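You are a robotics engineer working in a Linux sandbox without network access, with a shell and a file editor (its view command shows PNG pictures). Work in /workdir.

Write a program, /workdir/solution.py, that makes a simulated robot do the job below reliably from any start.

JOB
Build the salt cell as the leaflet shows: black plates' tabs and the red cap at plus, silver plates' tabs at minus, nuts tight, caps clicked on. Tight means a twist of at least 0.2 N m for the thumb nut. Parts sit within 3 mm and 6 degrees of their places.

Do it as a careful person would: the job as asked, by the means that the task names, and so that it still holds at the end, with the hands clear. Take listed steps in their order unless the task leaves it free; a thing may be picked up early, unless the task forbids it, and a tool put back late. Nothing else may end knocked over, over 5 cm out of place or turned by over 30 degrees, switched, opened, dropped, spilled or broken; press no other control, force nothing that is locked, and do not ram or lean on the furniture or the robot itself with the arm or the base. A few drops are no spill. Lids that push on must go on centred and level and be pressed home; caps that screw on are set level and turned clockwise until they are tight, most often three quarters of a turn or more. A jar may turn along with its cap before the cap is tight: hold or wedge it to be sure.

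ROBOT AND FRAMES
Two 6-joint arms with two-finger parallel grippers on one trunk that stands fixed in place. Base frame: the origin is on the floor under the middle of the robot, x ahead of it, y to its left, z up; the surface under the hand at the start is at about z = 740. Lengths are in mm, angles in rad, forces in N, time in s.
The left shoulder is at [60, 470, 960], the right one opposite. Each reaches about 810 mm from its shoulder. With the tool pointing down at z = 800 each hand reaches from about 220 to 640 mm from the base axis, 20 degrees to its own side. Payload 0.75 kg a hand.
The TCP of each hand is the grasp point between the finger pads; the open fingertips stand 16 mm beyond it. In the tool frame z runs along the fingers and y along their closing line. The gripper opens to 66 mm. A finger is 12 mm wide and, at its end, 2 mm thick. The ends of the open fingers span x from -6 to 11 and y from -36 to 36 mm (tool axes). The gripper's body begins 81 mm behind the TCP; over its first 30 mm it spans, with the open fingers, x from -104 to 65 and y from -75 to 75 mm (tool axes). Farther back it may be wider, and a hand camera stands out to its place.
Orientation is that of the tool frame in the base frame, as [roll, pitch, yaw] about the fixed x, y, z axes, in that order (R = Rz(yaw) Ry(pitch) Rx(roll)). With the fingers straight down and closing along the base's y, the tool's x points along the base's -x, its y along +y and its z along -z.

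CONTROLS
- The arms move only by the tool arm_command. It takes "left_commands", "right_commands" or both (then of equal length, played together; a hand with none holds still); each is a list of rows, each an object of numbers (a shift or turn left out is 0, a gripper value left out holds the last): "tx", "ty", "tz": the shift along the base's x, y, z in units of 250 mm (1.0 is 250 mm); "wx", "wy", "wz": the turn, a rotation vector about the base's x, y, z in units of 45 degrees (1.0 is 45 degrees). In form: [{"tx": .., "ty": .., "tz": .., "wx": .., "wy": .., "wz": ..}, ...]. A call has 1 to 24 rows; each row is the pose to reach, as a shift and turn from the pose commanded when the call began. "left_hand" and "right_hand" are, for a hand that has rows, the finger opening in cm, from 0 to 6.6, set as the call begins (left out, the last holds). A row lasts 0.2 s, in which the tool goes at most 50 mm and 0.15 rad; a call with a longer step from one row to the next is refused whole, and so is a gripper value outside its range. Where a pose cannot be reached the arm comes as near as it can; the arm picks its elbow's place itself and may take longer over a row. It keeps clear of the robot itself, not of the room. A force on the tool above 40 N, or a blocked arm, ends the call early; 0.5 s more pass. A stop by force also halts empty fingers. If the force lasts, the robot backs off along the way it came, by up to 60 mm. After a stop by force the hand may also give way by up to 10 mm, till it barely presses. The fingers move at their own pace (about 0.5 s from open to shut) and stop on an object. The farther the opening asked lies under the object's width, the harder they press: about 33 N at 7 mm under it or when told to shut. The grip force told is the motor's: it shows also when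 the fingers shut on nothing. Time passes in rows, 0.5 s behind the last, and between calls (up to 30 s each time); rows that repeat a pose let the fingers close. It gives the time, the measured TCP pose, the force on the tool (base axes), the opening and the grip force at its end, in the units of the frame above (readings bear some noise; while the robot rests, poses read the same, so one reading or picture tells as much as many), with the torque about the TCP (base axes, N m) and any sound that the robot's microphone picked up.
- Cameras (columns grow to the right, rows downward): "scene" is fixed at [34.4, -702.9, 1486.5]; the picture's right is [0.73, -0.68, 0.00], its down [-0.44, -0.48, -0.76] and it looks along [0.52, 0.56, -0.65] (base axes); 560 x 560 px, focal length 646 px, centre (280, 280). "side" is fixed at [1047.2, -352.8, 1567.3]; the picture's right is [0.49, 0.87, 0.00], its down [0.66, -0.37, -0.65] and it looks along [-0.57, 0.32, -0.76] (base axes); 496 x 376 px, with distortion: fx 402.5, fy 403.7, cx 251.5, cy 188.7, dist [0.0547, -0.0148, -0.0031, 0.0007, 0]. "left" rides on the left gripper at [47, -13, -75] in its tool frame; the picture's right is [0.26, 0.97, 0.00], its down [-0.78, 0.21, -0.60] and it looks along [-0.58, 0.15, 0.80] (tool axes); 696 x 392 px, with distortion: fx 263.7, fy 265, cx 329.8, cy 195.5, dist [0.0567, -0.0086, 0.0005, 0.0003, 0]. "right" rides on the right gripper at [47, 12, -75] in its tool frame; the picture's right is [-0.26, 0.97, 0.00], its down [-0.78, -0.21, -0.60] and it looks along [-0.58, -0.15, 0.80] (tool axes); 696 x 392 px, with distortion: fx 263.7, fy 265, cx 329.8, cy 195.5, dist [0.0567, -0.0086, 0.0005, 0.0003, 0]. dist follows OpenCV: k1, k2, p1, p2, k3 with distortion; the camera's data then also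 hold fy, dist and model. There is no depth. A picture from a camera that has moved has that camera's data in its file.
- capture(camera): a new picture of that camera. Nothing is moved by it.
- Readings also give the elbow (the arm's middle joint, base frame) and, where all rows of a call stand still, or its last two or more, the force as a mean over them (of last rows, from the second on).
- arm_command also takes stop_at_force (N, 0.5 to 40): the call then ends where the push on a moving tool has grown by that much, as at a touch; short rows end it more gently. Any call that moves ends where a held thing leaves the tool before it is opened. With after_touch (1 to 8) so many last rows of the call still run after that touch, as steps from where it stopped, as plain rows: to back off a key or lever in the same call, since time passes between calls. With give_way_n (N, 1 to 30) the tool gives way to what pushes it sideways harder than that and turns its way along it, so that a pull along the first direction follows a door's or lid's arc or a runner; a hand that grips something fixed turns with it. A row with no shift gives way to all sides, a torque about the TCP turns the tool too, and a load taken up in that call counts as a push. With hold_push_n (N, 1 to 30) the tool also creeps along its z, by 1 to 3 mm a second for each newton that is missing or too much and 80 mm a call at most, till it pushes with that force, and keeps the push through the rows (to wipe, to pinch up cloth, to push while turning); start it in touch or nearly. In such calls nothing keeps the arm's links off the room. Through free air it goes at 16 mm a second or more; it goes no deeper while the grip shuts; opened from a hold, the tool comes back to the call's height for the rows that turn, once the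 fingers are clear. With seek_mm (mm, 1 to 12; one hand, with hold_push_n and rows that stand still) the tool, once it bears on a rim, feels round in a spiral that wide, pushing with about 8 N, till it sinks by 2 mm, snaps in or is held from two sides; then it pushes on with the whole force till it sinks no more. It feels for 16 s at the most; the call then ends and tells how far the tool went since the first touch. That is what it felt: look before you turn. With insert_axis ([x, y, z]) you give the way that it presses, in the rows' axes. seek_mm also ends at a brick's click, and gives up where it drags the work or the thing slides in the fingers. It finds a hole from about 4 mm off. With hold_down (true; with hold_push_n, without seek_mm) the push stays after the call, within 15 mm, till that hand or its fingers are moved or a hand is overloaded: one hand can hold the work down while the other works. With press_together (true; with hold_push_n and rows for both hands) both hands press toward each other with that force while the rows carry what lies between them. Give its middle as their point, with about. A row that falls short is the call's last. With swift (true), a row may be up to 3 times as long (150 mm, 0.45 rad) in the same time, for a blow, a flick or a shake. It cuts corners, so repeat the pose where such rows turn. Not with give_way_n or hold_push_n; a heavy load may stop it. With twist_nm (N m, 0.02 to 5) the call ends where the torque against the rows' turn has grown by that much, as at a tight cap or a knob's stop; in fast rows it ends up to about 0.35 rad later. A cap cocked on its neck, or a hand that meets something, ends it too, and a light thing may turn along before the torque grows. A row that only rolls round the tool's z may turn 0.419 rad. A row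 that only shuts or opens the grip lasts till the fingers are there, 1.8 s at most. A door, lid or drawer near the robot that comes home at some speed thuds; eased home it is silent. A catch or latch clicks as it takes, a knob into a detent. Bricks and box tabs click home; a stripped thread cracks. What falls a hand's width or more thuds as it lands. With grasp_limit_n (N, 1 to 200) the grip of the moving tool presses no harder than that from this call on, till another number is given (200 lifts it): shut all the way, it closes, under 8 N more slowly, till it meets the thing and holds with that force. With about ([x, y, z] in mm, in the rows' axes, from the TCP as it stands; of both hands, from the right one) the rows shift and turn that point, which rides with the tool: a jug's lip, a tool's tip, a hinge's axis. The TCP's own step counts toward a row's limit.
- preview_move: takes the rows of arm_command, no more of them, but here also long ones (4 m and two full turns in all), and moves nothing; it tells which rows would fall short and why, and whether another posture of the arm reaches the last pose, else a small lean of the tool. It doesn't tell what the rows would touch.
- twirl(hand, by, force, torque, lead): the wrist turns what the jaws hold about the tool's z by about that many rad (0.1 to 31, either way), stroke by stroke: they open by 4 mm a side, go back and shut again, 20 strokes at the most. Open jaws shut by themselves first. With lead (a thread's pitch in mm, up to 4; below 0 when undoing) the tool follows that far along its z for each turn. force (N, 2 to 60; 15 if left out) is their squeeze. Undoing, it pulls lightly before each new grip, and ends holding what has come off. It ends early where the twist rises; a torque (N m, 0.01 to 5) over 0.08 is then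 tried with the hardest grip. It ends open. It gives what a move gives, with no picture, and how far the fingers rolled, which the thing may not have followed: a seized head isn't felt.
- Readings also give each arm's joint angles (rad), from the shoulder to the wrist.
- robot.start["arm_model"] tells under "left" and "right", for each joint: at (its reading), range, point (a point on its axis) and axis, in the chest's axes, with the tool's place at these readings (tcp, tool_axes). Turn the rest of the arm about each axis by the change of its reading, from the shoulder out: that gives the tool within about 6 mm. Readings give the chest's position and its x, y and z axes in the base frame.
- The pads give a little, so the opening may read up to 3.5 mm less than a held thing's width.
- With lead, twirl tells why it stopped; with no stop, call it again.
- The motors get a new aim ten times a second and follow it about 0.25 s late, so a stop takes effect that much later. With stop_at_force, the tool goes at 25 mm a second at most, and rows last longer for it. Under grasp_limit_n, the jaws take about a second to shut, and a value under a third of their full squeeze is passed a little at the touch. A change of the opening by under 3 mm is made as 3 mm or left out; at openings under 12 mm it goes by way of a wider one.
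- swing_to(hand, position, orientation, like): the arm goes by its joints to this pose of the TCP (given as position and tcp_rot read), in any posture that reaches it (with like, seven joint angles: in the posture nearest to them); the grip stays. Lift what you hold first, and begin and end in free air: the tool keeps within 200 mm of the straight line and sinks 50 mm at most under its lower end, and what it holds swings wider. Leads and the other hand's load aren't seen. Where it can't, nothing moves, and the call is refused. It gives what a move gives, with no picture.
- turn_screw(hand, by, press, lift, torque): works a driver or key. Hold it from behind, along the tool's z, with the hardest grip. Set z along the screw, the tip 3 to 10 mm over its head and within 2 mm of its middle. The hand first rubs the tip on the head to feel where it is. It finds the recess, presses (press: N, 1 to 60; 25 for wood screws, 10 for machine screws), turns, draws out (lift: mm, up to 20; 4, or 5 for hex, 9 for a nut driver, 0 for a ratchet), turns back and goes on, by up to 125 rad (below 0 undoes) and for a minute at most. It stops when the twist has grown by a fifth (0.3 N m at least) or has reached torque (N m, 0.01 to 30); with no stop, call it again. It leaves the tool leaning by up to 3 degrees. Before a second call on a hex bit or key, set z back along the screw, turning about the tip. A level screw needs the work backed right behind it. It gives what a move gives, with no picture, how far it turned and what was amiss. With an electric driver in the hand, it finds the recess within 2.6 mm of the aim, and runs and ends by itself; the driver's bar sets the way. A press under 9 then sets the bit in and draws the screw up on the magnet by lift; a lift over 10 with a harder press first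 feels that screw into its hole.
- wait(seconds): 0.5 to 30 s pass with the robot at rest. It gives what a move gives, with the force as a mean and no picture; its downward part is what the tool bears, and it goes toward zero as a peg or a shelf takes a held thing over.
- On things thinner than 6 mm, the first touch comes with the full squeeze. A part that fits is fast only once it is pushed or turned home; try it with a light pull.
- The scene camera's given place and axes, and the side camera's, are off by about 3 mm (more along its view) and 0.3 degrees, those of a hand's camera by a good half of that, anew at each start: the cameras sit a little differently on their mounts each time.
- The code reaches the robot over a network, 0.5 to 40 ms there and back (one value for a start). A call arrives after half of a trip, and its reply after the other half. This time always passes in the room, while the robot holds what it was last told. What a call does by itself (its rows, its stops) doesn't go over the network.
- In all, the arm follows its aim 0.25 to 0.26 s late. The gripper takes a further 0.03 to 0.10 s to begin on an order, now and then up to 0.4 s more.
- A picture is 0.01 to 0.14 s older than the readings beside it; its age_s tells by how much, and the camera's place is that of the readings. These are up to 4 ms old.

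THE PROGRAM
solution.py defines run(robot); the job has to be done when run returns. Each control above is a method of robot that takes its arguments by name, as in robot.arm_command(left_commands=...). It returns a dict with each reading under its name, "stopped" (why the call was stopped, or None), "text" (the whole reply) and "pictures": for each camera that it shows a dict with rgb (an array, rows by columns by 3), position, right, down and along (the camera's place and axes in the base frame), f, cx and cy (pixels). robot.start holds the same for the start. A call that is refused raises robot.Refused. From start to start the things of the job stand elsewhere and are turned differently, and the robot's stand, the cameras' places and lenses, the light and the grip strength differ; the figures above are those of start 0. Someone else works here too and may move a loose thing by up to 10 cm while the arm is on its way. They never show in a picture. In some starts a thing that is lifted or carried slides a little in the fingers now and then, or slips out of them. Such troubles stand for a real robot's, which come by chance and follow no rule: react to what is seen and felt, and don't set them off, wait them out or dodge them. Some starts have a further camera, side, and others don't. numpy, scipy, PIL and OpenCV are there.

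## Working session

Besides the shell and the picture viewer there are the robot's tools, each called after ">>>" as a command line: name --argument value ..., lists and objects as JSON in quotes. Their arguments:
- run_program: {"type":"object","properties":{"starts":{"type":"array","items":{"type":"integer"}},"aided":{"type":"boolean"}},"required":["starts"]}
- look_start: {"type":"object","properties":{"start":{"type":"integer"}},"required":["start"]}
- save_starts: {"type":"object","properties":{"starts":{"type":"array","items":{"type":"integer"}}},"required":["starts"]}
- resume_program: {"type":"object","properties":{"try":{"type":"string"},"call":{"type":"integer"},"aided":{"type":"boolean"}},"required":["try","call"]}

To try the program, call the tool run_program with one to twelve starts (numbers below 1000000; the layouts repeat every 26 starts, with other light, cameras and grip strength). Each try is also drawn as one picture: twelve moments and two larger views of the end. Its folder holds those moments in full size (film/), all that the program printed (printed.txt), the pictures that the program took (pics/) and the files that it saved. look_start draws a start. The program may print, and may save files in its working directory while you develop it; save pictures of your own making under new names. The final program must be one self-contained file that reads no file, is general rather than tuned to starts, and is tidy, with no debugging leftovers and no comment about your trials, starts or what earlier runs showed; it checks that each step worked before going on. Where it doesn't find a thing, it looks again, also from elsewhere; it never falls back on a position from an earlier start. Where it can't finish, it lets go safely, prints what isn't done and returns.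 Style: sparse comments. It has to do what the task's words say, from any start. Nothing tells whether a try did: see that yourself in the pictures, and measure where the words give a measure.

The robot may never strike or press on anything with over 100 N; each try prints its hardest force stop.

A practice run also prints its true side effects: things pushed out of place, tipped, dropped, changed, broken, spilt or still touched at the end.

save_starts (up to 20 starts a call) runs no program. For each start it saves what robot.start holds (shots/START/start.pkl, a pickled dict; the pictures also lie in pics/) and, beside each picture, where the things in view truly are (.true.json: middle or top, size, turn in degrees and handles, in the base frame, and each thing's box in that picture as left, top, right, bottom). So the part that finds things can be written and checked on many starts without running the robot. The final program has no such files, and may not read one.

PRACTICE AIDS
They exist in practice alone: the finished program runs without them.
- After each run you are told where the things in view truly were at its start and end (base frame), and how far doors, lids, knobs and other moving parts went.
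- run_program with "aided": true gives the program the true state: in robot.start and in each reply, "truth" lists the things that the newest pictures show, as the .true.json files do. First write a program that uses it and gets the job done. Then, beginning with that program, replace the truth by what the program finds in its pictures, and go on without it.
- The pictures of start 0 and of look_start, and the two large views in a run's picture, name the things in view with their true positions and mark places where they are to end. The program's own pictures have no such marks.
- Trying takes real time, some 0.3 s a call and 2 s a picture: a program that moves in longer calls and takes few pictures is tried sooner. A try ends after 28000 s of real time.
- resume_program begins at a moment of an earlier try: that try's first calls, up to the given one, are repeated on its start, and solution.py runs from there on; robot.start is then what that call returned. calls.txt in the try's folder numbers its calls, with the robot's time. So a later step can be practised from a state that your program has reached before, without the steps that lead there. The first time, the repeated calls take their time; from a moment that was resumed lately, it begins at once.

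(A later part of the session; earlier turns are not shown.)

```bash
cd /workdir; ls runs | tail -15; cd runs/044_start73; ls | head -150 | tr '\n' ' '; cat log.txt | cut -c1-190
```

```text
043_start47
043_start58
043_start71
044_start52
044_start53
044_start55
044_start56
044_start57
044_start59
044_start60
044_start63
044_start65
044_start70
044_start73
044_start75
cal.pkl calls.txt d001_v.jpg d002_v.jpg d003_v.jpg d004_v.jpg d005_v.jpg d006_v.jpg d007_v.jpg d008_v.jpg d009_v.jpg d010_v.jpg d011_v.jpg d012_v.jpg d013_v.jpg d014_v.jpg d015_v.jpg d016_v.jpg d017_v.jpg d018_v.jpg d019_v.jpg d020_v.jpg d021_v.jpg d022_v.jpg d023_v.jpg d024_v.jpg d025_v.jpg d026_v.jpg d027_v.jpg d028_v.jpg d029_v.jpg d030_v.jpg d031_v.jpg d032_v.jpg d033_v.jpg d034_v.jpg d035_v.jpg d036_v.jpg d037_v.jpg d038_v.jpg d039_v.jpg d040_v.jpg d041_v.jpg d042_v.jpg d043_v.jpg d044_v.jpg d045_v.jpg d046_v.jpg d047_v.jpg d048_v.jpg d049_v.jpg d050_v.jpg d051_v.jpg d052_v.jpg d053_v.jpg d054_v.jpg d055_v.jpg d056_v.jpg d057_v.jpg d058_v.jpg d059_v.jpg d060_v.jpg d061_v.jpg d062_v.jpg d063_v.jpg d064_v.jpg d065_v.jpg d066_v.jpg d067_v.jpg d068_v.jpg d069_v.jpg d070_v.jpg d071_v.jpg d072_v.jpg d073_v.jpg d074_v.jpg d075_v.jpg d076_v.jpg d077_v.jpg d078_v.jpg d079_v.jpg d080_v.jpg d081_v.jpg d082_v.jpg d083_v.jpg d084_v.jpg d085_v.jpg d086_v.jpg d087_v.jpg d088_v.jpg d089_v.jpg d090_v.jpg d091_v.jpg d092_v.jpg d093_v.jpg d094_v.jpg d095_v.jpg d096_v.jpg d097_v.jpg d098_v.jpg d099_v.jpg d100_v.jpg d101_v.jpg d102_v.jpg d103_v.jpg d104_v.jpg d105_v.jpg d106_v.jpg d107_v.jpg d108_v.jpg d109_v.jpg d110_v.jpg d111_v.jpg d112_v.jpg film film.png log.txt pics printed.txt solution.py tr126.pkl tr132.pkl tr138.pkl tr155.pkl tr173.pkl tr189.pkl tr244.pkl tr283.pkl tr299.pkl tr342.pkl tr38.pkl tr384.pkl tr396.pkl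 tr96.pkl    7   19 p2 det silver plate 0.80 0.96 [ 584. -333.  754.]
   7   19 p2 det ring 0.54 1.00 [ 354. -288.  740.]
   7   19 p2 det ring 0.52 1.00 [ 395. -308.  740.]
   7   19 p2 det nut 0.38 0.95 [ 420. -202.  740.]
   7   19 p2 det nut 0.34 0.73 [ 428. -106.  740.]
   9   26 p3 det ring 0.32 1.00 [ 658. -139.  740.]
  11   35 p4 det ring 0.51 1.00 [ 689. -203.  740.]
  11   35 p4 det red cap 0.47 0.99 [393. -12. 748.]
  11   35 p4 det black cap 0.44 0.82 [416. -64. 748.]
  14   45 p5 det black cap 0.60 0.86 [412. -65. 748.]
  20   66 p8 det black plate 0.41 0.88 [588. 101. 754.]
  20   66 p8 det ring 0.61 1.00 [465. 144. 740.]
  20   66 p8 det ring 0.59 1.00 [372. 203. 740.]
  20   66 p8 det nut 0.49 0.87 [ 428. -106.  740.]
  22   70 p9 det black plate 0.57 0.96 [590. 180. 754.]
  22   70 p9 det black plate 0.30 0.71 [592. 260. 754.]
  24   74 p10 det black plate 0.53 0.97 [593. 260. 754.]
  24   74 p10 det ring 0.60 1.00 [611. 359. 740.]
  27   81 p11 det silver plate 0.83 1.00 [ 587. -411.  754.]
  27   81 p11 det bar 0.69 0.78 [ 585. -491.  754.]
  27   81 p11 det ring 0.37 1.00 [ 741. -491.  740.]
  29   84 p12 det bar 0.67 1.00 [ 585. -491.  754.]
  29   84 p12 survey [ 555.79 -145.51  740.04] []
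  29   84 p12 PICK right bar [ 585. -491.  754.] -> [270. 140. 740.] cost 4.9 tilt 12 under
  32   93 p13 down 1.0 [-0.04 -0.1   0.96]
  34   96 p13 held 27.4 [ 0.38  0.    0.7  -0.    0.2   0.  ]
  35   98 p13 DROP bar [ 584. -497.  783.] 18
  38  102 p13 TROUBLE the bar slipped out of the fingers
  40  104 p14 det bar 0.76 0.96 [ 585. -497.  753.]
  40  104 p14 PICK right bar [ 585. -497.  753.] -> [270. 140. 740.] cost 1.9 tilt 22 under
  43  111 p15 down 1.3 [1.06 0.24 1.31]
  45  114 p15 held 27.1 [ 2.08 -0.    0.63 -0.    0.27  0.  ]
  51  125 p17 PICK left black plate [591. 100. 754.] -> [269. 140. 748.] cost 1.3 tilt 35 top
  58  149 p18 down 0.9 [-0.39  0.2   0.92]
  60  152 p18 held 49.0 [-0.68 -0.    0.1   0.   -0.05 -0.  ]
  66  160 p20 PICK right black plate [269. 141. 748.] -> [ 556. -145.  768.] cost 0.6 tilt 28 top
  71  173 p21 down 0.6 [ 0.18 -0.22  0.61]
  73  176 p21 held 49.2 [-1.21  0.    0.13  0.   -0.    0.  ]
  79  183 p24 poke 0 [ 0.64  0.34 -8.71  0.78  0.31 -6.31] [ 0.72  0.56 -9.06  0.85  0.53 -6.6 ] [0. 0.] 0.89
  80  184 p24 on [  0.87   0.36 -18.9    1.     0.33 -16.5 ]
  81  186 p24 low [ 0.46 -0.66 53.13]
  82  187 p24 low [-0.87  0.63 34.17]
  83  188 p24 low [ 0.33 -0.61 29.12]
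  86  192 p25 confirm black plate 103 0.88 [ 0.44 -0.6  27.68]
  86  192 p25 PICK right silver plate [ 590. -330.  754.] -> [ 556. -145.  770.] cost 3.2 tilt 20 top
  90  205 p26 down 0.2 [ 0.53 -1.93  0.15]
  92  207 p26 held 49.2 [-0.56 -0.   -0.5  -0.   -0.17 -0.  ]
  93  210 p26 DROP silver plate [ 581. -384.  821.] -45
  96  215 p26 TROUBLE the silver plate slipped out of the fingers
 120  252 p38 PICK right silver plate [ 589. -411.  754.] -> [269. 139. 748.] cost 4.6 tilt 12 under
 125  263 p39 down 6.7 [3.71 0.38 6.95]
 126  264 p39 TROUBLE the hand does not get down to the silver plate
 126  264 p39 PICK right silver plate [ 589. -410.  754.] -> [ 557. -145.  770.] cost 11.7 tilt 20 top
 131  275 p40 down 6.8 [5.6  0.4  6.27]
 132  277 p40 TROUBLE the hand does not get down to the silver plate
 132  277 p40 PICK right silver plate [ 589. -410.  754.] -> [269. 139. 748.] cost 8.5 tilt 12 under
 137  288 p41 down 6.4 [ 4.57 -0.39  5.95]
 138  289 p41 TROUBLE the hand does not get down to the silver plate
 138  289 p41 PICK right bar [269. 139. 740.] -> [ 330. -100.  740.] cost 0.8 tilt 28 top
 142  299 p42 down 0.3 [0.03 0.08 0.35]
 144  302 p42 held 27.1 [-0.41 -0.    0.22 -0.    0.06 -0.  ]
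 150  310 p44 PICK right silver plate [ 590. -410.  754.] -> [ 329. -100.  748.] cost 3.7 tilt 0 under
 154  316 p45 down 6.9 [3.58 0.62 6.23]
 155  318 p45 TROUBLE the hand does not get down to the silver plate
 155  318 p45 PICK right nut [ 425. -203.  740.] -> [ 290. -220.  740.] cost 0.1 tilt 35 top
 158  323 p46 down 0.8 [-0.11  0.3   0.83]
 160  326 p46 held 23.7 [ 0.25 -0.    0.85  0.   -0.06  0.  ]
 166  334 p48 PICK right silver plate [ 590. -410.  754.] -> [329. -99. 748.] cost 5.0 tilt 22 under
 170  343 p49 down 4.3 [2.86 0.87 4.22]
 172  346 p49 held 49.0 [ 3.68 -0.    1.72  0.    0.79 -0.  ]
 173  349 p49 TROUBLE the silver plate slipped out of the fingers
 178  360 p51 det silver plate 0.67 0.81 [ 582. -269.  751.]
 178  360 p51 det silver plate 0.66 0.75 [ 626. -337.  752.]
 180  363 p52 det silver plate 0.66 0.84 [ 582. -270.  752.]
 180  363 p52 det silver plate 0.61 1.00 [ 625. -338.  753.]
 180  363 p52 PICK right silver plate [ 582. -270.  752.] -> [330. -99. 748.] cost 2.4 tilt 18 under
 183  372 p53 down 0.1 [-0.02  0.73  0.11]
 185  374 p53 held 49.0 [ 0.83 -0.   -0.3  -0.    0.1   0.  ]
 186  376 p53 DROP silver plate [ 601. -286.  781.] 19
 189  381 p53 TROUBLE the silver plate slipped out of the fingers
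 191  383 p54 det silver plate 0.58 0.72 [ 606. -283.  745.]
 191  383 p54 det silver plate 0.26 0.64 [ 764. -213.  739.]
 193  386 p55 det silver plate 0.61 0.72 [ 604. -285.  748.]
 193  386 p55 det silver plate 0.27 0.63 [ 762. -218.  740.]
 195  388 p56 det silver plate 0.60 0.72 [ 605. -284.  746.]
 197  391 p57 det silver plate 0.61 0.71 [ 605. -284.  746.]
 197  391 p57 det silver plate 0.27 0.63 [ 763. -214.  739.]
 199  393 p58 det silver plate 0.61 0.71 [ 605. -284.  747.]
 199  393 p58 det silver plate 0.26 0.63 [ 763. -216.  740.]
 201  396 p59 det silver plate 0.59 0.71 [ 606. -284.  746.]
 201  396 p59 det silver plate 0.29 0.64 [ 763. -214.  740.]
 203  398 p60 det silver plate 0.61 0.71 [ 604. -283.  746.]
 205  405 p61 det silver plate 0.59 0.81 [ 602. -283.  750.]
 205  405 p61 PICK right silver plate [ 602. -283.  750.] -> [330. -99. 748.] cost 9.2 tilt 30 under
 209  419 p62 down 0.5 [ 0.36 -0.44  0.47]
 211  422 p62 held 49.0 [ 1.56 -0.   -0.44  0.    0.38  0.  ]
 217  432 p64 PICK right silver plate [ 329. -100.  748.] -> [ 557. -144.  770.] cost 0.3 tilt 35 top
 220  438 p65 down 0.2 [0.02 0.04 0.17]
 222  440 p65 held 49.2 [-0.19 -0.    0.41  0.   -0.14  0.  ]
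 228  447 p68 poke 0 [ 0.46 -0.24 -9.13  0.46 -0.27 -6.74] [ 0.52 -0.37 -9.3   0.43 -0.41 -6.81] [0. 0.] 0.95
 229  448 p68 on [  0.43  -0.68 -18.84   0.52  -0.72 -16.36]
 230  450 p68 low [-0.76 -0.17 53.2 ]
 231  451 p68 low [ 0.79  0.13 34.93]
 234  455 p69 confirm silver plate 133 0.86 [ 0.16  0.15 30.02]
 234  455 p69 PICK left black plate [593. 182. 754.] -> [329. -99. 748.] cost 0.7 tilt 22 under
 238  464 p70 down -1.1 [-1.4   0.72 -1.13]
 240  467 p70 held 49.2 [-1.63 -0.   -1.23  0.   -0.02  0.  ]
 241  468 p70 DROP black plate [573. 174. 854.] 17
 244  472 p70 TROUBLE the black plate slipped out of the fingers
 247  479 p71 det black plate 0.57 0.98 [574. 174. 755.]
 247  479 p71 PICK left black plate [574. 174. 755.] -> [329. -99. 748.] cost 3.0 tilt 30 under
 250  490 p72 down 0.6 [-0.29  0.79  0.56]
 252  492 p72 held 49.2 [ 0.98  0.    0.44 -0.    0.22 -0.  ]
 258  501 p74 PICK right black plate [ 330. -100.  748.] -> [ 557. -144.  772.] cost 3.5 tilt 12 top
 263  518 p75 down -0.3 [ 0.18 -0.81 -0.3 ]
 265  521 p75 held 49.2 [-1.16 -0.   -0.35  0.   -0.3  -0.  ]
 272  532 p78 poke 0 [ 0.16  0.69 -8.17 -0.17  0.64 -5.24] [-0.19  0.76 -8.17 -0.42  0.7  -5.04] [0. 0.] 0.98
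 273  534 p78 on [ -0.21   0.22 -17.75  -0.12   0.18 -15.19]
 274  536 p78 low [-0.25  0.97 54.96]
 275  537 p78 low [-1.06  1.04 37.31]
 278  540 p79 confirm black plate 69 0.99 [-0.22  0.91 31.73]
 278  540 p79 PICK right silver plate [ 625. -338.  753.] -> [330. -99. 748.] cost 8.6 tilt 52 under
 281  551 p80 down 0.7 [-0.5   0.26  0.7 ]
 283  554 p80 held 49.2 [ 0.24  0.    0.92 -0.   -0.    0.  ]
 283  554 p80 TROUBLE row 2 steps farther than a row can; nothing moved
 289  566 p82 PICK right silver plate [ 450. -438.  740.] -> [ 330. -100.  748.] cost 0.8 tilt 12 top
 293  574 p83 down 2.8 [-0.72  1.33  2.63]
 295  576 p83 held 49.2 [-1.49 -0.    2.83  0.   -0.09 -0.  ]
 296  579 p83 DROP silver plate [ 458. -345.  772.] -94
 299  583 p83 TROUBLE the silver plate slipped out of the fingers
 301  585 p84 det silver plate 0.51 1.00 [ 458. -346.  739.]
 301  585 p84 PICK right silver plate [ 458. -346.  739.] -> [ 330. -100.  748.] cost 0.9 tilt 12 top
 305  592 p85 down 2.7 [-0.69  0.48  2.6 ]
 307  595 p85 held 49.2 [-1.71 -0.    2.48  0.   -0.03 -0.  ]
 314  608 p87 PICK right silver plate [ 330. -100.  748.] -> [ 557. -144.  774.] cost 0.4 tilt 35 top
 318  618 p88 down -0.3 [ 0.17  0.09 -0.31]
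 320  621 p88 held 49.2 [ 0.28 -0.   -0.22  0.   -0.03 -0.  ]
 326  628 p91 poke 0 [-0.02  0.73 -8.52 -0.36  0.68 -5.59] [ 0.08  0.77 -8.44 -0.26  0.72 -5.71] [0. 0.] 0.93
 327  629 p91 on [  0.35   0.98 -16.78   0.16   0.93 -13.98]
 328  631 p91 low [-0.59  0.63 54.12]
 329  632 p91 low [ 0.4   0.93 36.72]
 332  636 p92 confirm silver plate 130 0.98 [ 0.49  0.63 34.  ]
 332  636 p92 PICK left black plate [594. 262. 754.] -> [ 330. -100.  748.] cost 0.7 tilt 22 under
 336  644 p93 down 0.6 [0.12 0.85 0.57]
 338  647 p93 held 49.2 [ 0.21 -0.    0.27  0.   -0.09  0.  ]
 339  648 p93 DROP black plate [603. 252. 831.] -27
 342  652 p93 TROUBLE the black plate slipped out of the fingers
 344  654 p94 det black plate 0.54 0.98 [603. 251. 754.]
 344  654 p94 PICK left black plate [603. 251. 754.] -> [ 330. -100.  748.] cost 1.3 tilt 22 under
 347  660 p95 down 0.4 [-0.58  0.16  0.44]
 349  663 p95 held 49.2 [-0.48  0.    0.43 -0.    0.08 -0.  ]
 355  672 p97 PICK right black plate [ 330. -100.  748.] -> [ 557. -144.  777.] cost 3.5 tilt 12 top
 360  689 p98 down 0.4 [ 0.4  -1.15  0.39]
 362  692 p98 held 49.2 [-1.62 -0.    0.16  0.   -0.21  0.  ]
 369  704 p101 poke 0 [-0.13 -0.01 -8.46  0.13 -0.05 -5.83] [ 0.46  0.1  -8.49  0.55  0.05 -5.92] [0. 0.] 0.96
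 370  705 p101 on [  0.34   0.01 -17.59   0.5   -0.04 -14.99]
 371  707 p101 low [ 0.04 -0.5  55.32]
 372  708 p101 low [ 0.57  0.46 38.83]
 375  711 p102 confirm black plate 66 0.89 [ 0.19 -0.39 35.42]
 375  711 p102 PICK right bar [ 330. -100.  740.] -> [ 557. -144.  779.] cost 0.3 tilt 35 top
 378  717 p103 down 0.5 [-0.64  0.65  0.54]
 380  719 p103 held 27.1 [-1.13  0.    0.01  0.   -0.16  0.  ]
 381  721 p103 DROP bar [375. -80. 825.] 116
 384  726 p103 TROUBLE the bar slipped out of the fingers
 386  729 p104 det bar 0.62 1.00 [373. -76. 741.]
 386  729 p104 PICK right bar [373. -76. 741.] -> [ 557. -144.  779.] cost 3.6 tilt 12 top
 390  739 p105 down 0.6 [-0.26 -1.56  0.62]
 392  742 p105 held 26.9 [-1.32  0.    0.55  0.   -0.2   0.  ]
 393  744 p105 DROP bar [364. -91. 772.] -66
 396  748 p105 TROUBLE the bar slipped out of the fingers
 398  750 p106 det bar 0.55 1.00 [368. -93. 740.]
 398  750 p106 PICK right bar [368. -93. 740.] -> [ 557. -144.  779.] cost 1.6 tilt 27 top
 402  763 p107 down 0.7 [-0.6   0.42  0.75]
 404  767 p107 held 27.1 [-0.52 -0.    0.08  0.   -0.12 -0.  ]
 410  773 p110 poke 0 [ 1.72  0.89 -0.2   1.26  0.82  3.04] [ 1.12  0.76 -0.25  0.63  0.7   2.81] [0. 0.] 1.0
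 413  776 p111 poke 1 [ 0.7  -0.64 -8.05  0.7  -0.68 -5.28] [ 0.45 -0.39 -8.25  0.59 -0.45 -5.12] [-0.35 -0.29] 1.0
 414  778 p111 on [  0.64   0.47 -17.46   0.6    0.41 -14.26]
 415  779 p111 low [ 0.9  -0.76 54.92]
 416  780 p111 low [ 0.87  0.44 39.26]
 419  784 p112 confirm bar 72 0.99 [ 0.32  0.26 38.18]
```

```bash
cd /workdir/dev; cat tl.py; python tl.py '../runs/044_start73/d05[1-4]_v.jpg,../runs/044_start73/d06[1-6]_v.jpg,../runs/044_start73/d03[89]_v.jpg' 3 0.9
```

```text
import sys,glob,cv2,numpy as np
from u import save,tile
# usage: tl.py glob ncols scale [x0 y0 x1 y1 as fractions]
F=sum([sorted(glob.glob(g)) for g in sys.argv[1].split(',')],[]);n=int(sys.argv[2]);s=float(sys.argv[3]);b=[float(x) for x in sys.argv[4:8]] or [0,0,1,1]
ims=[]
for f in F:
    im=cv2.imread(f)[...,::-1];h,w=im.shape[:2];im=im[int(b[1]*h):int(b[3]*h),int(b[0]*w):int(b[2]*w)]
    im=cv2.resize(im,None,fx=s,fy=s,interpolation=cv2.INTER_CUBIC if s>1 else cv2.INTER_AREA).copy();cv2.putText(im,f.split('/')[-1][1:-4],(3,im.shape[0]-5),0,.5,(255,80,0),2);ims.append(im)
print(len(ims));save('a',tile(ims,n))
12
```

View /workdir/v/a.png

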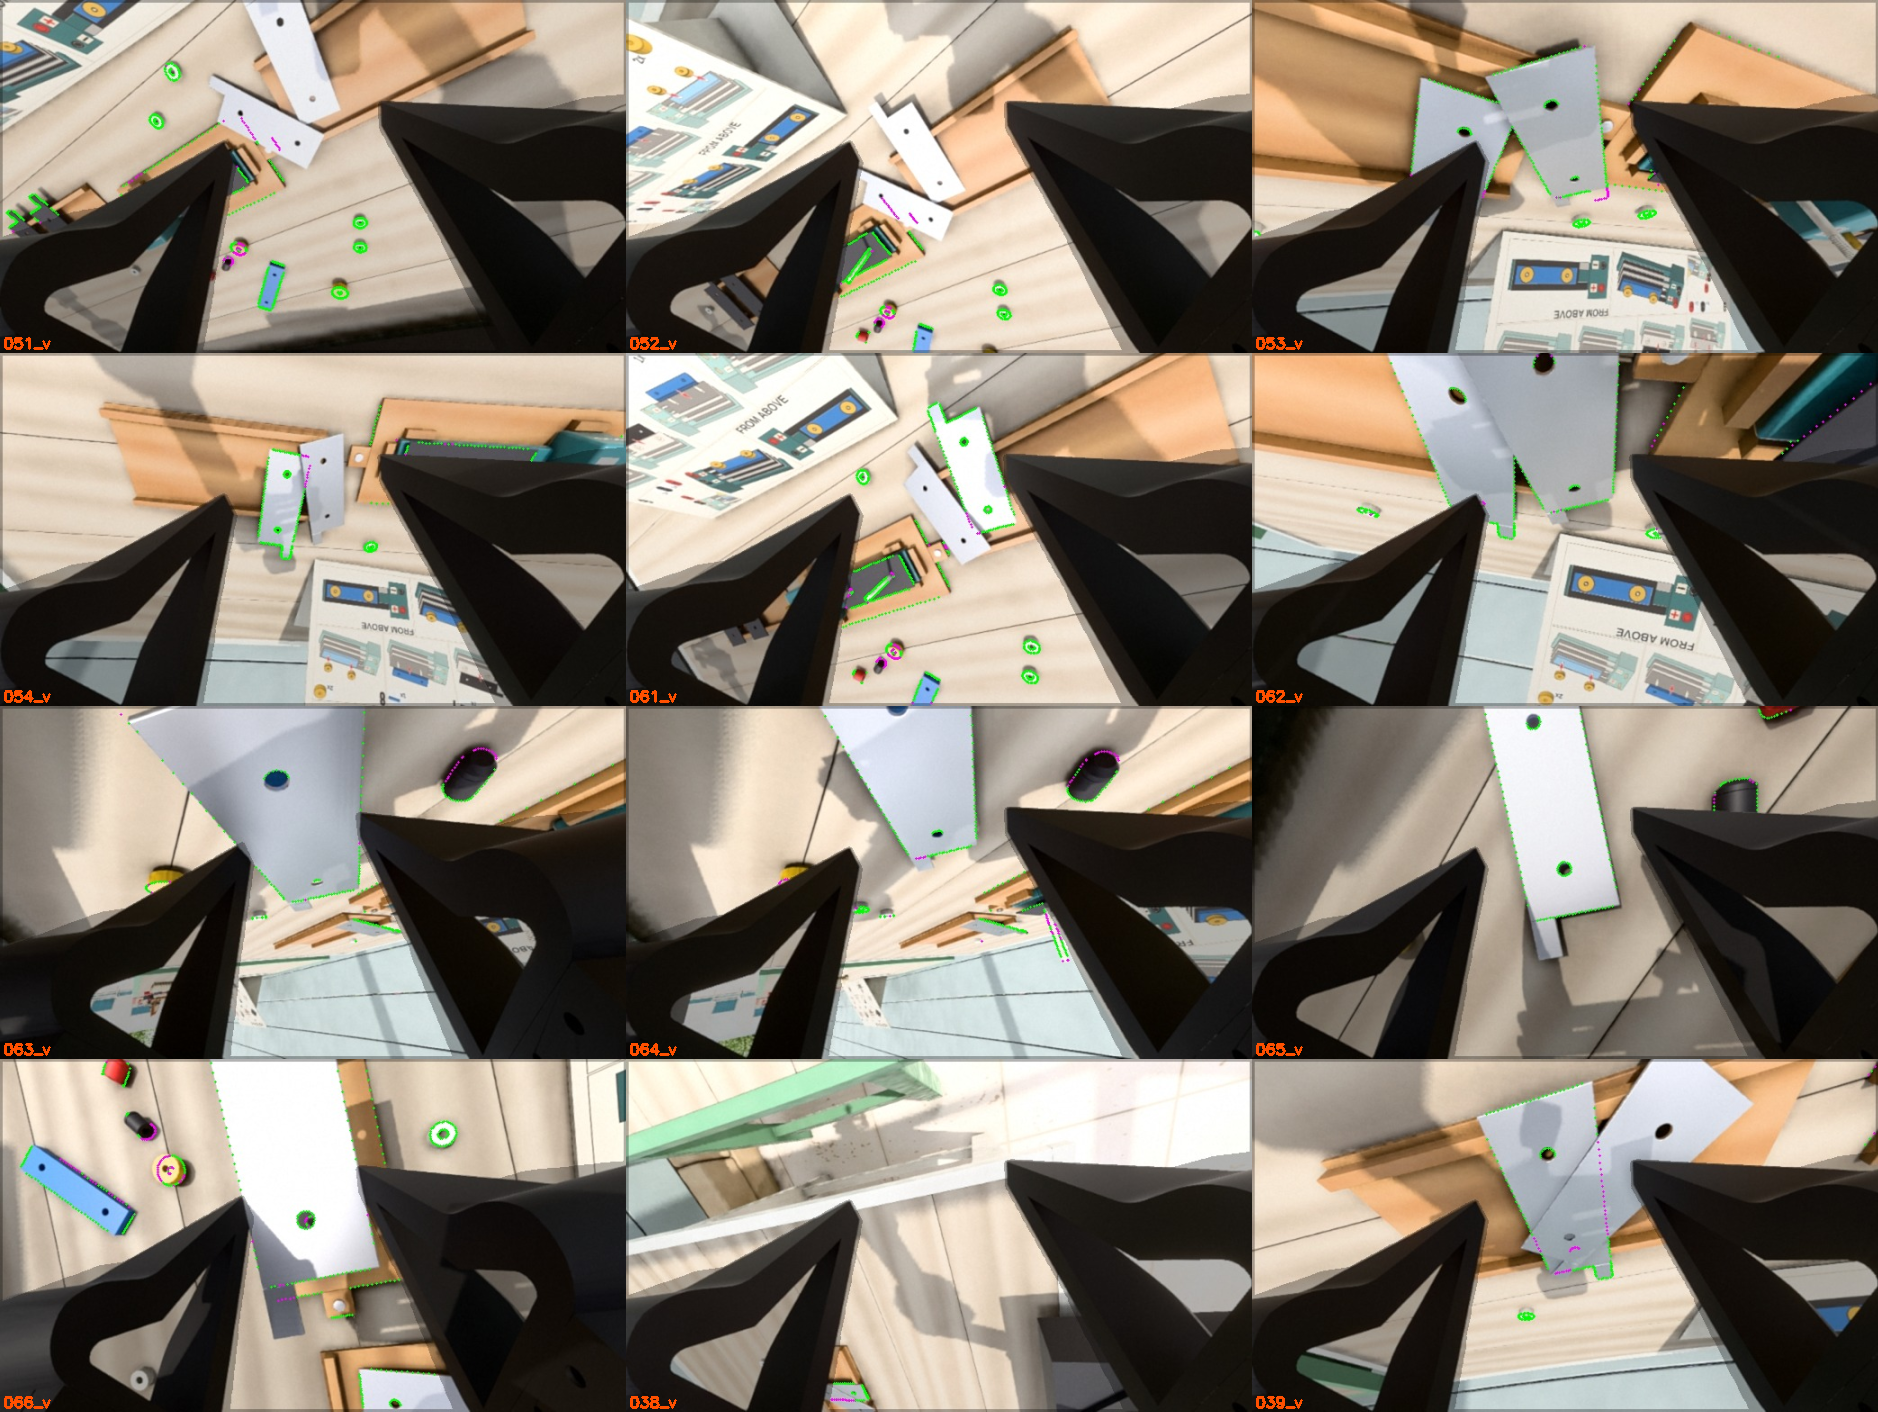

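```bash
cd /workdir/runs; for s in 52 60 63; do echo == $s; grep -B4 -A1 "does not get down" 044_start$s/log.txt | cut -c1-150 | head -70; done
```

```text
== 52
 143  303 p43 down 0.1 [-1.11 -0.28  0.15]
 145  306 p43 held 27.2 [-0.56 -0.   -0.35  0.    0.09  0.  ]
 151  314 p45 PICK right silver plate [ 591. -359.  754.] -> [349.  80. 748.] cost 2.4 tilt 12 under
 156  325 p46 down 6.5 [3.31 0.39 6.55]
 157  327 p46 TROUBLE the hand does not get down to the silver plate
 157  327 p46 PICK right silver plate [ 592. -359.  754.] -> [349.  80. 748.] cost 5.0 tilt 22 under
 161  333 p47 down 6.1 [3.14 0.99 5.61]
 162  334 p47 TROUBLE the hand does not get down to the silver plate
 162  334 p47 PICK right silver plate [ 592. -359.  754.] -> [349.  80. 748.] cost 6.2 tilt 12 under
 166  341 p48 down 6.4 [4.21 0.54 5.7 ]
 167  342 p48 TROUBLE the hand does not get down to the silver plate
 167  342 p48 PICK right silver plate [ 592. -359.  754.] -> [349.  80. 748.] cost 7.2 tilt 22 under
 171  349 p49 down 6.8 [3.44 0.52 6.56]
 172  350 p49 TROUBLE the hand does not get down to the silver plate
 172  350 p49 PICK right silver plate [ 592. -359.  754.] -> [349.  80. 748.] cost 8.9 tilt 22 under
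 176  357 p50 down 5.3 [3.48 0.84 5.42]
 177  358 p50 TROUBLE the hand does not get down to the silver plate
 177  358 p50 PICK right silver plate [ 592. -359.  754.] -> [349.  80. 748.] cost 10.2 tilt 12 under
 181  365 p51 down 6.0 [4.05 1.27 5.23]
 182  366 p51 TROUBLE the hand does not get down to the silver plate
 182  366 p51 PICK left bar [349.  80. 740.] -> [350.  40. 740.] cost 0.2 tilt 30 under
== 60
 145  298 p40 DROP black plate [650. 261. 783.] -2
 148  302 p40 TROUBLE the black plate slipped out of the fingers
 172  344 p52 PICK left black plate [652. 303. 754.] -> [290. 140. 748.] cost 2.4 tilt 22 under
 177  359 p53 down 7.0 [ 3.96 -0.57  6.64]
 178  360 p53 TROUBLE the hand does not get down to the black plate
 178  360 p53 PICK left black plate [652. 303. 754.] -> [290. 140. 748.] cost 6.1 tilt 22 under
 182  366 p54 down 7.0 [ 4.76 -1.06  6.52]
 183  367 p54 TROUBLE the hand does not get down to the black plate
 183  367 p54 PICK left black plate [652. 303. 754.] -> [290. 140. 748.] cost 9.4 tilt 20 top
== 63
 115  257 p39 DROP silver plate [ 530. -448.  862.] -75
 118  261 p39 TROUBLE the silver plate slipped out of the fingers
 143  312 p51 PICK right silver plate [ 526. -484.  754.] -> [ 553. -209.  770.] cost 5.4 tilt 42 top
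 149  329 p52 down 6.0 [5.79 1.03 5.54]
 150  331 p52 TROUBLE the hand does not get down to the silver plate
 150  331 p52 PICK right silver plate [ 526. -484.  754.] -> [ 553. -209.  770.] cost 9.2 tilt 42 top
--
 228  459 p75 det black plate 0.38 0.74 [534. 178. 755.]
 230  462 p76 det black plate 0.38 0.74 [534. 177. 753.]
 238  475 p80 PICK left black plate [557. 227. 754.] -> [269. 160. 748.] cost 1.4 tilt 20 top
 242  482 p81 down 6.0 [ 4.24 -2.25  5.51]
 243  484 p81 TROUBLE the hand does not get down to the black plate
 243  484 p81 PICK left black plate [557. 227. 754.] -> [269. 160. 748.] cost 3.8 tilt 42 top
 247  491 p82 down 5.7 [ 3.69 -2.31  5.33]
 248  492 p82 TROUBLE the hand does not get down to the black plate
 248  492 p82 PICK left black plate [557. 227. 754.] -> [269. 160. 748.] cost 5.5 tilt 20 top
```

```bash
cd /workdir/runs; for r in 037 038 039 040 041 042 043; do for d in ${r}_start*; do grep -B2 -H "slipped out" $d/log.txt 2>/dev/null | grep -v "^--" | cut -c1-140 | awk '/slipped/{print prev; print} {prev=$0}' ; done; done | grep -c slipped; for r in 040 041 042 043; do for d in ${r}_start*; do awk -v d=$d '/held/{h=$1; t=$2} /slipped out/{print d, $1-h, $2-t, $6,$7}' $d/log.txt; done; done
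```

```text
33
040_start12 61 161 bar slipped
040_start12 1 2 silver plate
040_start12 9 17 silver plate
040_start12 16 22 bar slipped
040_start15 13 30 black plate
040_start16 11 15 black plate
040_start16 1 2 black plate
040_start16 1 2 black plate
040_start9 1 2 silver plate
040_start9 1 2 black plate
043_start24 12 24 black plate
043_start29 17 25 bar slipped
043_start35 1 4 black plate
043_start38 1 2 bar slipped
043_start38 1 2 black plate
043_start43 1 3 black plate
043_start47 1 2 silver plate
043_start71 12 28 silver plateawk: fatal: cannot open file `041_start*/log.txt' for reading: No such file or directory
```

```bash
cd /workdir/dev; grep -n "DROP\|det \|TROUBLE" ../runs/044_start52/log.txt | sed -n '14,60p' | cut -c1-120; python tl.py '../runs/044_start52/d04[67]_v.jpg,../runs/044_start52/d03[1-2]_v.jpg,../runs/044_start60/d04[12]_v.jpg,../runs/044_start60/d053_v.jpg,../runs/044_start63/d04[01]_v.jpg,../runs/044_start63/d052_v.jpg,../runs/044_start63/d07[56]_v.jpg' 3 0.9
```

```text
14:  20   68 p8 det ring 1.03 0.78 [444. 305. 740.]
15:  20   68 p8 det ring 0.87 0.79 [563. 433. 740.]
16:  22   73 p9 det ring 1.09 1.00 [444. 305. 740.]
17:  22   73 p9 det ring 0.90 1.00 [564. 434. 740.]
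18:  24   78 p10 det black plate 0.53 0.90 [601. 130. 754.]
19:  27   85 p11 det silver plate 0.91 1.00 [ 592. -358.  754.]
20:  27   85 p11 det bar 0.87 1.00 [ 603. -438.  754.]
21:  27   85 p11 det ring 1.02 0.92 [ 362. -391.  740.]
22:  29   91 p12 det ring 0.72 1.00 [325. -65. 740.]
23:  29   91 p12 det black cap 0.58 0.97 [305.  44. 748.]
28:  35  104 p13 DROP bar [ 591. -443.  784.] 9
29:  38  108 p13 TROUBLE the bar slipped out of the fingers
30:  40  110 p14 det bar 0.75 0.98 [ 586. -444.  756.]
50:  98  219 p27 DROP silver plate [ 582. -364.  824.] -36
51: 101  222 p27 TROUBLE the silver plate slipped out of the fingers
61: 157  327 p46 TROUBLE the hand does not get down to the silver plate
64: 162  334 p47 TROUBLE the hand does not get down to the silver plate
67: 167  342 p48 TROUBLE the hand does not get down to the silver plate
70: 172  350 p49 TROUBLE the hand does not get down to the silver plate
73: 177  358 p50 TROUBLE the hand does not get down to the silver plate
76: 182  366 p51 TROUBLE the hand does not get down to the silver plate
80: 189  381 p52 DROP bar [355.  71. 773.] 11
81: 192  384 p52 TROUBLE the bar slipped out of the fingers
82: 194  388 p53 det bar 0.69 0.85 [356.  68. 741.]
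88: 213  422 p57 TROUBLE the silver plate was missed
89: 215  424 p58 det silver plate 0.65 1.00 [ 617. -342.  754.]
90: 215  424 p58 det silver plate 0.59 0.64 [ 603. -389.  754.]
91: 217  426 p59 det silver plate 0.58 0.65 [ 603. -389.  754.]
92: 219  429 p60 det silver plate 0.59 0.64 [ 603. -389.  753.]
93: 221  431 p61 det silver plate 0.56 0.65 [ 603. -389.  754.]
94: 223  434 p62 det silver plate 0.59 0.64 [ 603. -389.  754.]
95: 225  436 p63 det silver plate 0.58 0.63 [ 603. -389.  754.]
96: 229  447 p65 det silver plate 0.58 0.62 [ 603. -389.  755.]
99: 244  478 p70 TROUBLE the silver plate slipped out of the fingers
100: 246  482 p71 det silver plate 0.59 0.99 [ 617. -341.  754.]
101: 246  482 p71 det silver plate 0.55 0.65 [ 603. -389.  754.]
102: 248  484 p72 det silver plate 0.54 0.67 [ 603. -389.  754.]
103: 250  486 p73 det silver plate 0.53 0.68 [ 603. -389.  754.]
104: 252  489 p74 det silver plate 0.56 0.66 [ 603. -389.  754.]
105: 254  491 p75 det silver plate 0.52 0.68 [ 603. -389.  754.]
106: 256  494 p76 det silver plate 0.51 0.68 [ 603. -390.  754.]
107: 260  499 p78 det silver plate 0.58 0.69 [ 603. -389.  753.]
108: 262  503 p79 det silver plate 0.57 0.71 [ 603. -389.  753.]
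109: 264  505 p80 det silver plate 0.57 0.68 [ 603. -389.  754.]
110: 267  515 p81 det silver plate 0.58 0.61 [ 603. -389.  755.]
126: 308  600 p91 DROP black plate [547. 222. 854.] 78
127: 311  605 p91 TROUBLE the black plate slipped out of the fingers
12
```

View /workdir/v/a.png

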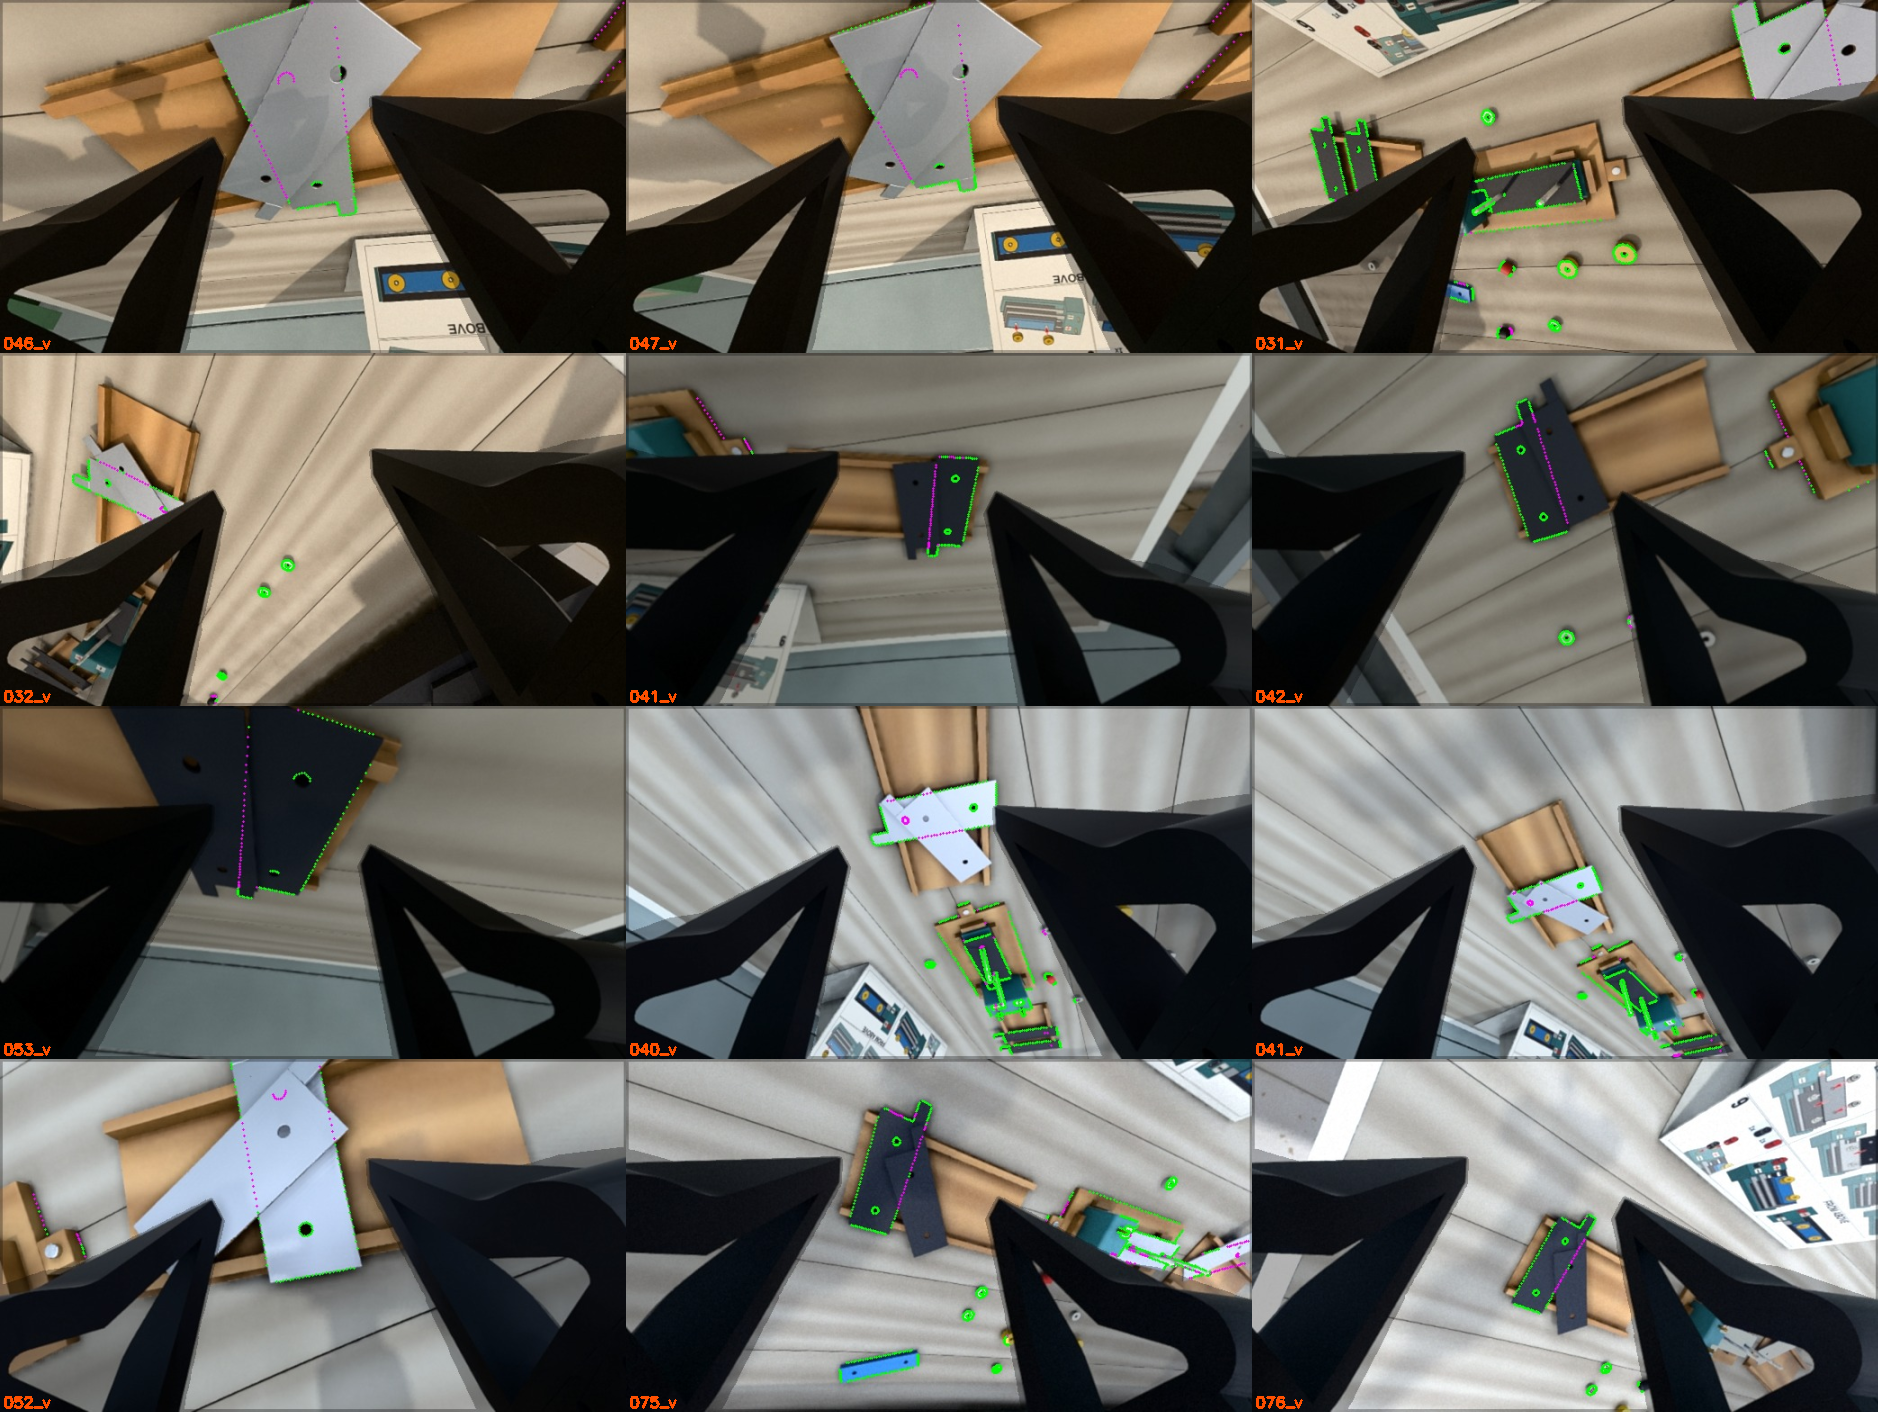

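```bash
cd /workdir/runs; grep -H -B3 -A1 "steps farther" 044_start*/log.txt 04[0-3]_start*/log.txt | cut -c1-170; sed -n '278,286p' 044_start73/calls.txt | cut -c1-600
```

```text
044_start57/log.txt- 306  565 p77 PICK right bar [413.  34. 741.] -> [ 553. -103.  779.] cost 4.4 tilt 35 top
044_start57/log.txt- 309  570 p78 down 0.5 [-0.28 -0.45  0.54]
044_start57/log.txt- 311  573 p78 held 27.2 [-0.35 -0.    0.7   0.   -0.28 -0.  ]
044_start57/log.txt: 311  573 p78 TROUBLE row 2 steps farther than a row can; nothing moved
044_start57/log.txt- 317  580 p80 PICK right bar [409.  41. 740.] -> [ 553. -103.  779.] cost 5.4 tilt 42 top
--
044_start60/log.txt- 239  464 p68 PICK right silver plate [290. 138. 748.] -> [ 548. -103.  775.] cost 1.7 tilt 28 top
044_start60/log.txt- 243  473 p69 down -1.6 [ 0.51 -0.57 -1.6 ]
044_start60/log.txt- 245  475 p69 held 49.2 [-0.35 -0.   -0.89  0.   -0.21 -0.  ]
044_start60/log.txt: 245  475 p69 TROUBLE row 3 steps farther than a row can; nothing moved
044_start60/log.txt- 251  488 p71 PICK right silver plate [ 272. -139.  740.] -> [289. 141. 748.] cost 1.3 tilt 28 top
--
044_start60/log.txt- 350  649 p103 PICK right bar [289. 141. 740.] -> [450.  20. 740.] cost 0.2 tilt 28 top
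044_start60/log.txt- 353  655 p104 down -0.2 [ 0.39 -0.23 -0.22]
044_start60/log.txt- 355  658 p104 held 27.2 [-0.23  0.   -0.13  0.   -0.04  0.  ]
044_start60/log.txt: 355  658 p104 TROUBLE row 3 steps farther than a row can; nothing moved
044_start60/log.txt- 361  668 p106 PICK right bar [ 269. -120.  740.] -> [ 547. -102.  779.] cost 1.7 tilt 42 top
--
044_start70/log.txt- 128  259 p36 PICK right black plate [270. 120. 748.] -> [550. -98. 772.] cost 3.0 tilt 28 top
044_start70/log.txt- 132  269 p37 down 1.5 [-0.91  1.43  1.47]
044_start70/log.txt- 134  272 p37 held 49.1 [-4.39  0.    0.76 -0.   -0.57  0.  ]
044_start70/log.txt: 134  272 p37 TROUBLE row 4 steps farther than a row can; nothing moved
044_start70/log.txt- 141  288 p39 PICK right black plate [ 270. -199.  740.] -> [269. 119. 748.] cost 1.1 tilt 20 top
--
044_start73/log.txt- 278  540 p79 PICK right silver plate [ 625. -338.  753.] -> [330. -99. 748.] cost 8.6 tilt 52 under
044_start73/log.txt- 281  551 p80 down 0.7 [-0.5   0.26  0.7 ]
044_start73/log.txt- 283  554 p80 held 49.2 [ 0.24  0.    0.92 -0.   -0.    0.  ]
044_start73/log.txt: 283  554 p80 TROUBLE row 2 steps farther than a row can; nothing moved
044_start73/log.txt- 289  566 p82 PICK right silver plate [ 450. -438.  740.] -> [ 330. -100.  748.] cost 0.8 tilt 12 top
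278 540.1 s capture
279 548.7 s arm_command
280 548.7 s capture
281 550.7 s arm_command
282 552.0 s arm_command
283 553.5 s arm_command
284 560.1 s arm_command
285 560.1 s capture
286 562.1 s arm_command
```

```bash
cd /workdir/dev; cat off.py p4.py t8.py rg.py
```

```text
from eng import *
import eng,sys,time
exec(open('/workdir/dev/devrun.py').read())
class RB: start={}
def load(path): return resume(path,RB())
exec(open('off.py').read())
b=load('../runs/043_start47/tr330.pkl');w=b.world
part,=w.loose('silver plate');bar,=w.loose('bar');print(part.place,heading(part.pose[:3,1])/DEG,bar.place,heading(bar.pose[:3,1])/DEG,part.pose[2,:3])
e=b.errand('silver plate',(0,0,BOSS_TOP+30),ROD_TOP);t0=time.time()
d=e.leg(b.hands,part);print('direct',d.cost,time.time()-t0);r=b.relay(e,part);print('relay',r.cost,r.place,time.time()-t0)
for p in free_places([b.nearest(part.place)],part,b.obstacles(part))[:8]:
    l=Errand(part.kind,[p]).leg(b.hands,part);print(p[:3,3],l.cost,l.hand and (l.hand.side,carry(inv(l.seat),[0,0,12])))
from rg import *
import re,sys
src=open('src/f_find.py').read()
a=src.index('def candidates');b_=src.index('def in_rack')
exec(src[a:b_].replace('best > 0.25','best > 0.08'))
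def views(run,n=None):
    b=load(f'../runs/{run}/cal.pkl');n=n or int(re.search(r'p(\d+) survey',open(f'../runs/{run}/log.txt').read())[1])
    for f in pics(run)[:n]:
        h=[h for h in b.hands if h.side in f][0];p=pic(f)
        q=inverse(shifted(pose_of_camera(p)@inv(h.camera.seat),-h.shoulder))
        v=View(p,h.tool(q)@h.camera.seat,h.camera.seat,66);v.balance(h.white);yield b,f,v
if __name__=='__main__':
    out=[]
    for run in sys.argv[2:]:
        for b,f,v in views(run,14):
            for kind in ('nut','ring','red cap','black cap'):
                main=SHAPES[kind][0];known=b.world.loose(kind)
                for score,pose in candidates(v,kind,TABLE)[:4+2*PARTS[kind].count]:
                    odd=v.oddness(carry(pose,np.linspace(main.lo,main.hi,22)[3:-3]),main.material)
                    bases=[t for t in b.world.things if t.kind=='jig'];pose=settled(v,kind,pose,bases)
                    d=min([norm(t.place[:2]-pose[:2,3]) for t in known]+[999]);true=d<(24 if 'cap' in kind else 9)
                    if not true and odd>ODD: continue
                    if not true and clearance([t for t in b.world.things if t.kind in('cell','rack')+RACKED],pose[:3,3])<main.hi[0]-4: continue
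                    sh,pose=try_out(v,kind,pose,[],0*spread(1,1))
                    ft=colour_features(v.sample(v.image,v.pixels(carry(pose,[[6,0,main.hi[2]],[-6,0,main.hi[2]],[0,6,main.hi[2]],[0,-6,main.hi[2]]]))).mean(0))
                    out.append((run,f,kind,true,score,sh,odd,pose[:3,3],ft))
    pickle.dump(out,open(sys.argv[1],'wb'))
from off import *
import re
def pics(run): return [f for f in sorted(glob.glob(f'../runs/{run}/pics/*.png'),key=lambda f:int(os.path.basename(f).split('_')[0])) if not os.path.basename(f).startswith('000')]
def pic(f):
    p=json.load(open(f[:-3]+'json'));p['rgb']=np.array(Image.open(f).convert('RGB'));return p
def cases(run,kind='ring'):
    L=open(f'../runs/{run}/log.txt').read().splitlines();P=pics(run);out=[];cur=None
    for l in L:
        m=re.match(r' *(\d+) +\d+ p(\d+) (\w+) (.*)',l);n=int(m[2])
        if m[3]=='PICK':
            cur=None
            k=re.match(r'(\w+) (.*?) \[.*tilt (\d+) (\w+)',m[4])
            if k[2]==kind: cur=dict(side=k[1],tilt=int(k[3]),top=k[4]=='top',pics=[],run=run)
        elif m[3]=='TROUBLE': cur=None
        elif cur and m[3]=='held': cur['first']=n+1;cur['w']=float(m[4].split()[0])
        elif cur and m[3]=='poke':
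            if not cur['pics']: out.append(cur)
            cur['pics']=list(range(cur['first'],n+1))
    for c in out: c['files']=[P[i-1] for i in c['pics']]
    return out
def prep(c,b,kind='ring'):
    h=[h for h in b.hands if h.side==c['side']][0]
    g=[g for g in grips(kind,740) if g.tilt==c['tilt'] and g.exact][0]
    V=[]
    for f in c['files']:
        v=View(pic(f),h.camera.seat,h.camera.seat,c['w']);v.balance(h.white);V.append(v)
    return g.seat,V
def fit1(v,seat,kind='ring',s=2.5):
    basis=np.zeros((2,6,6));basis[1]=np.kron(np.eye(2),seat[:3,:3])@np.sqrt(spread(s,np.multiply(3,PARTS[kind].play)))
    u,left,so,fo=v.fit([(SHAPES[kind],seat)],basis);t=basis[1]@u
    return twisted(seat,t),fo[0]/max(so[0],1),np.sqrt(np.diag(basis[1]@left@basis[1].T))
if __name__=='__main__':
    ims=[]
    for run in ('037_start0','037_start1','037_start2','037_start7'):
        b=load(f'../runs/{run}/cal.pkl')
        for c in cases(run):
            seat,V=prep(c,b);row=[]
            for v in V:
                T,sh,sd=fit1(v,seat);d=carry(inv(seat),T[:3,3]);row.append('%5.1f %4.1f %5.1f (%.2f)'%(*d,sh))
            px=V[0].pixels(carry(seat,[0,0,8])).astype(int)
            ims.append(draw(V[0],[(SHAPES['ring'],fit1(V[0],seat)[0])],2.5,(px[0]-38,px[1]-38,px[0]+38,px[1]+38))[:188,:188])
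            print(run[-1],c['pics'][0],c['tilt'],' | '.join(row[:4]))
    save('a',tile(ims,7))
```

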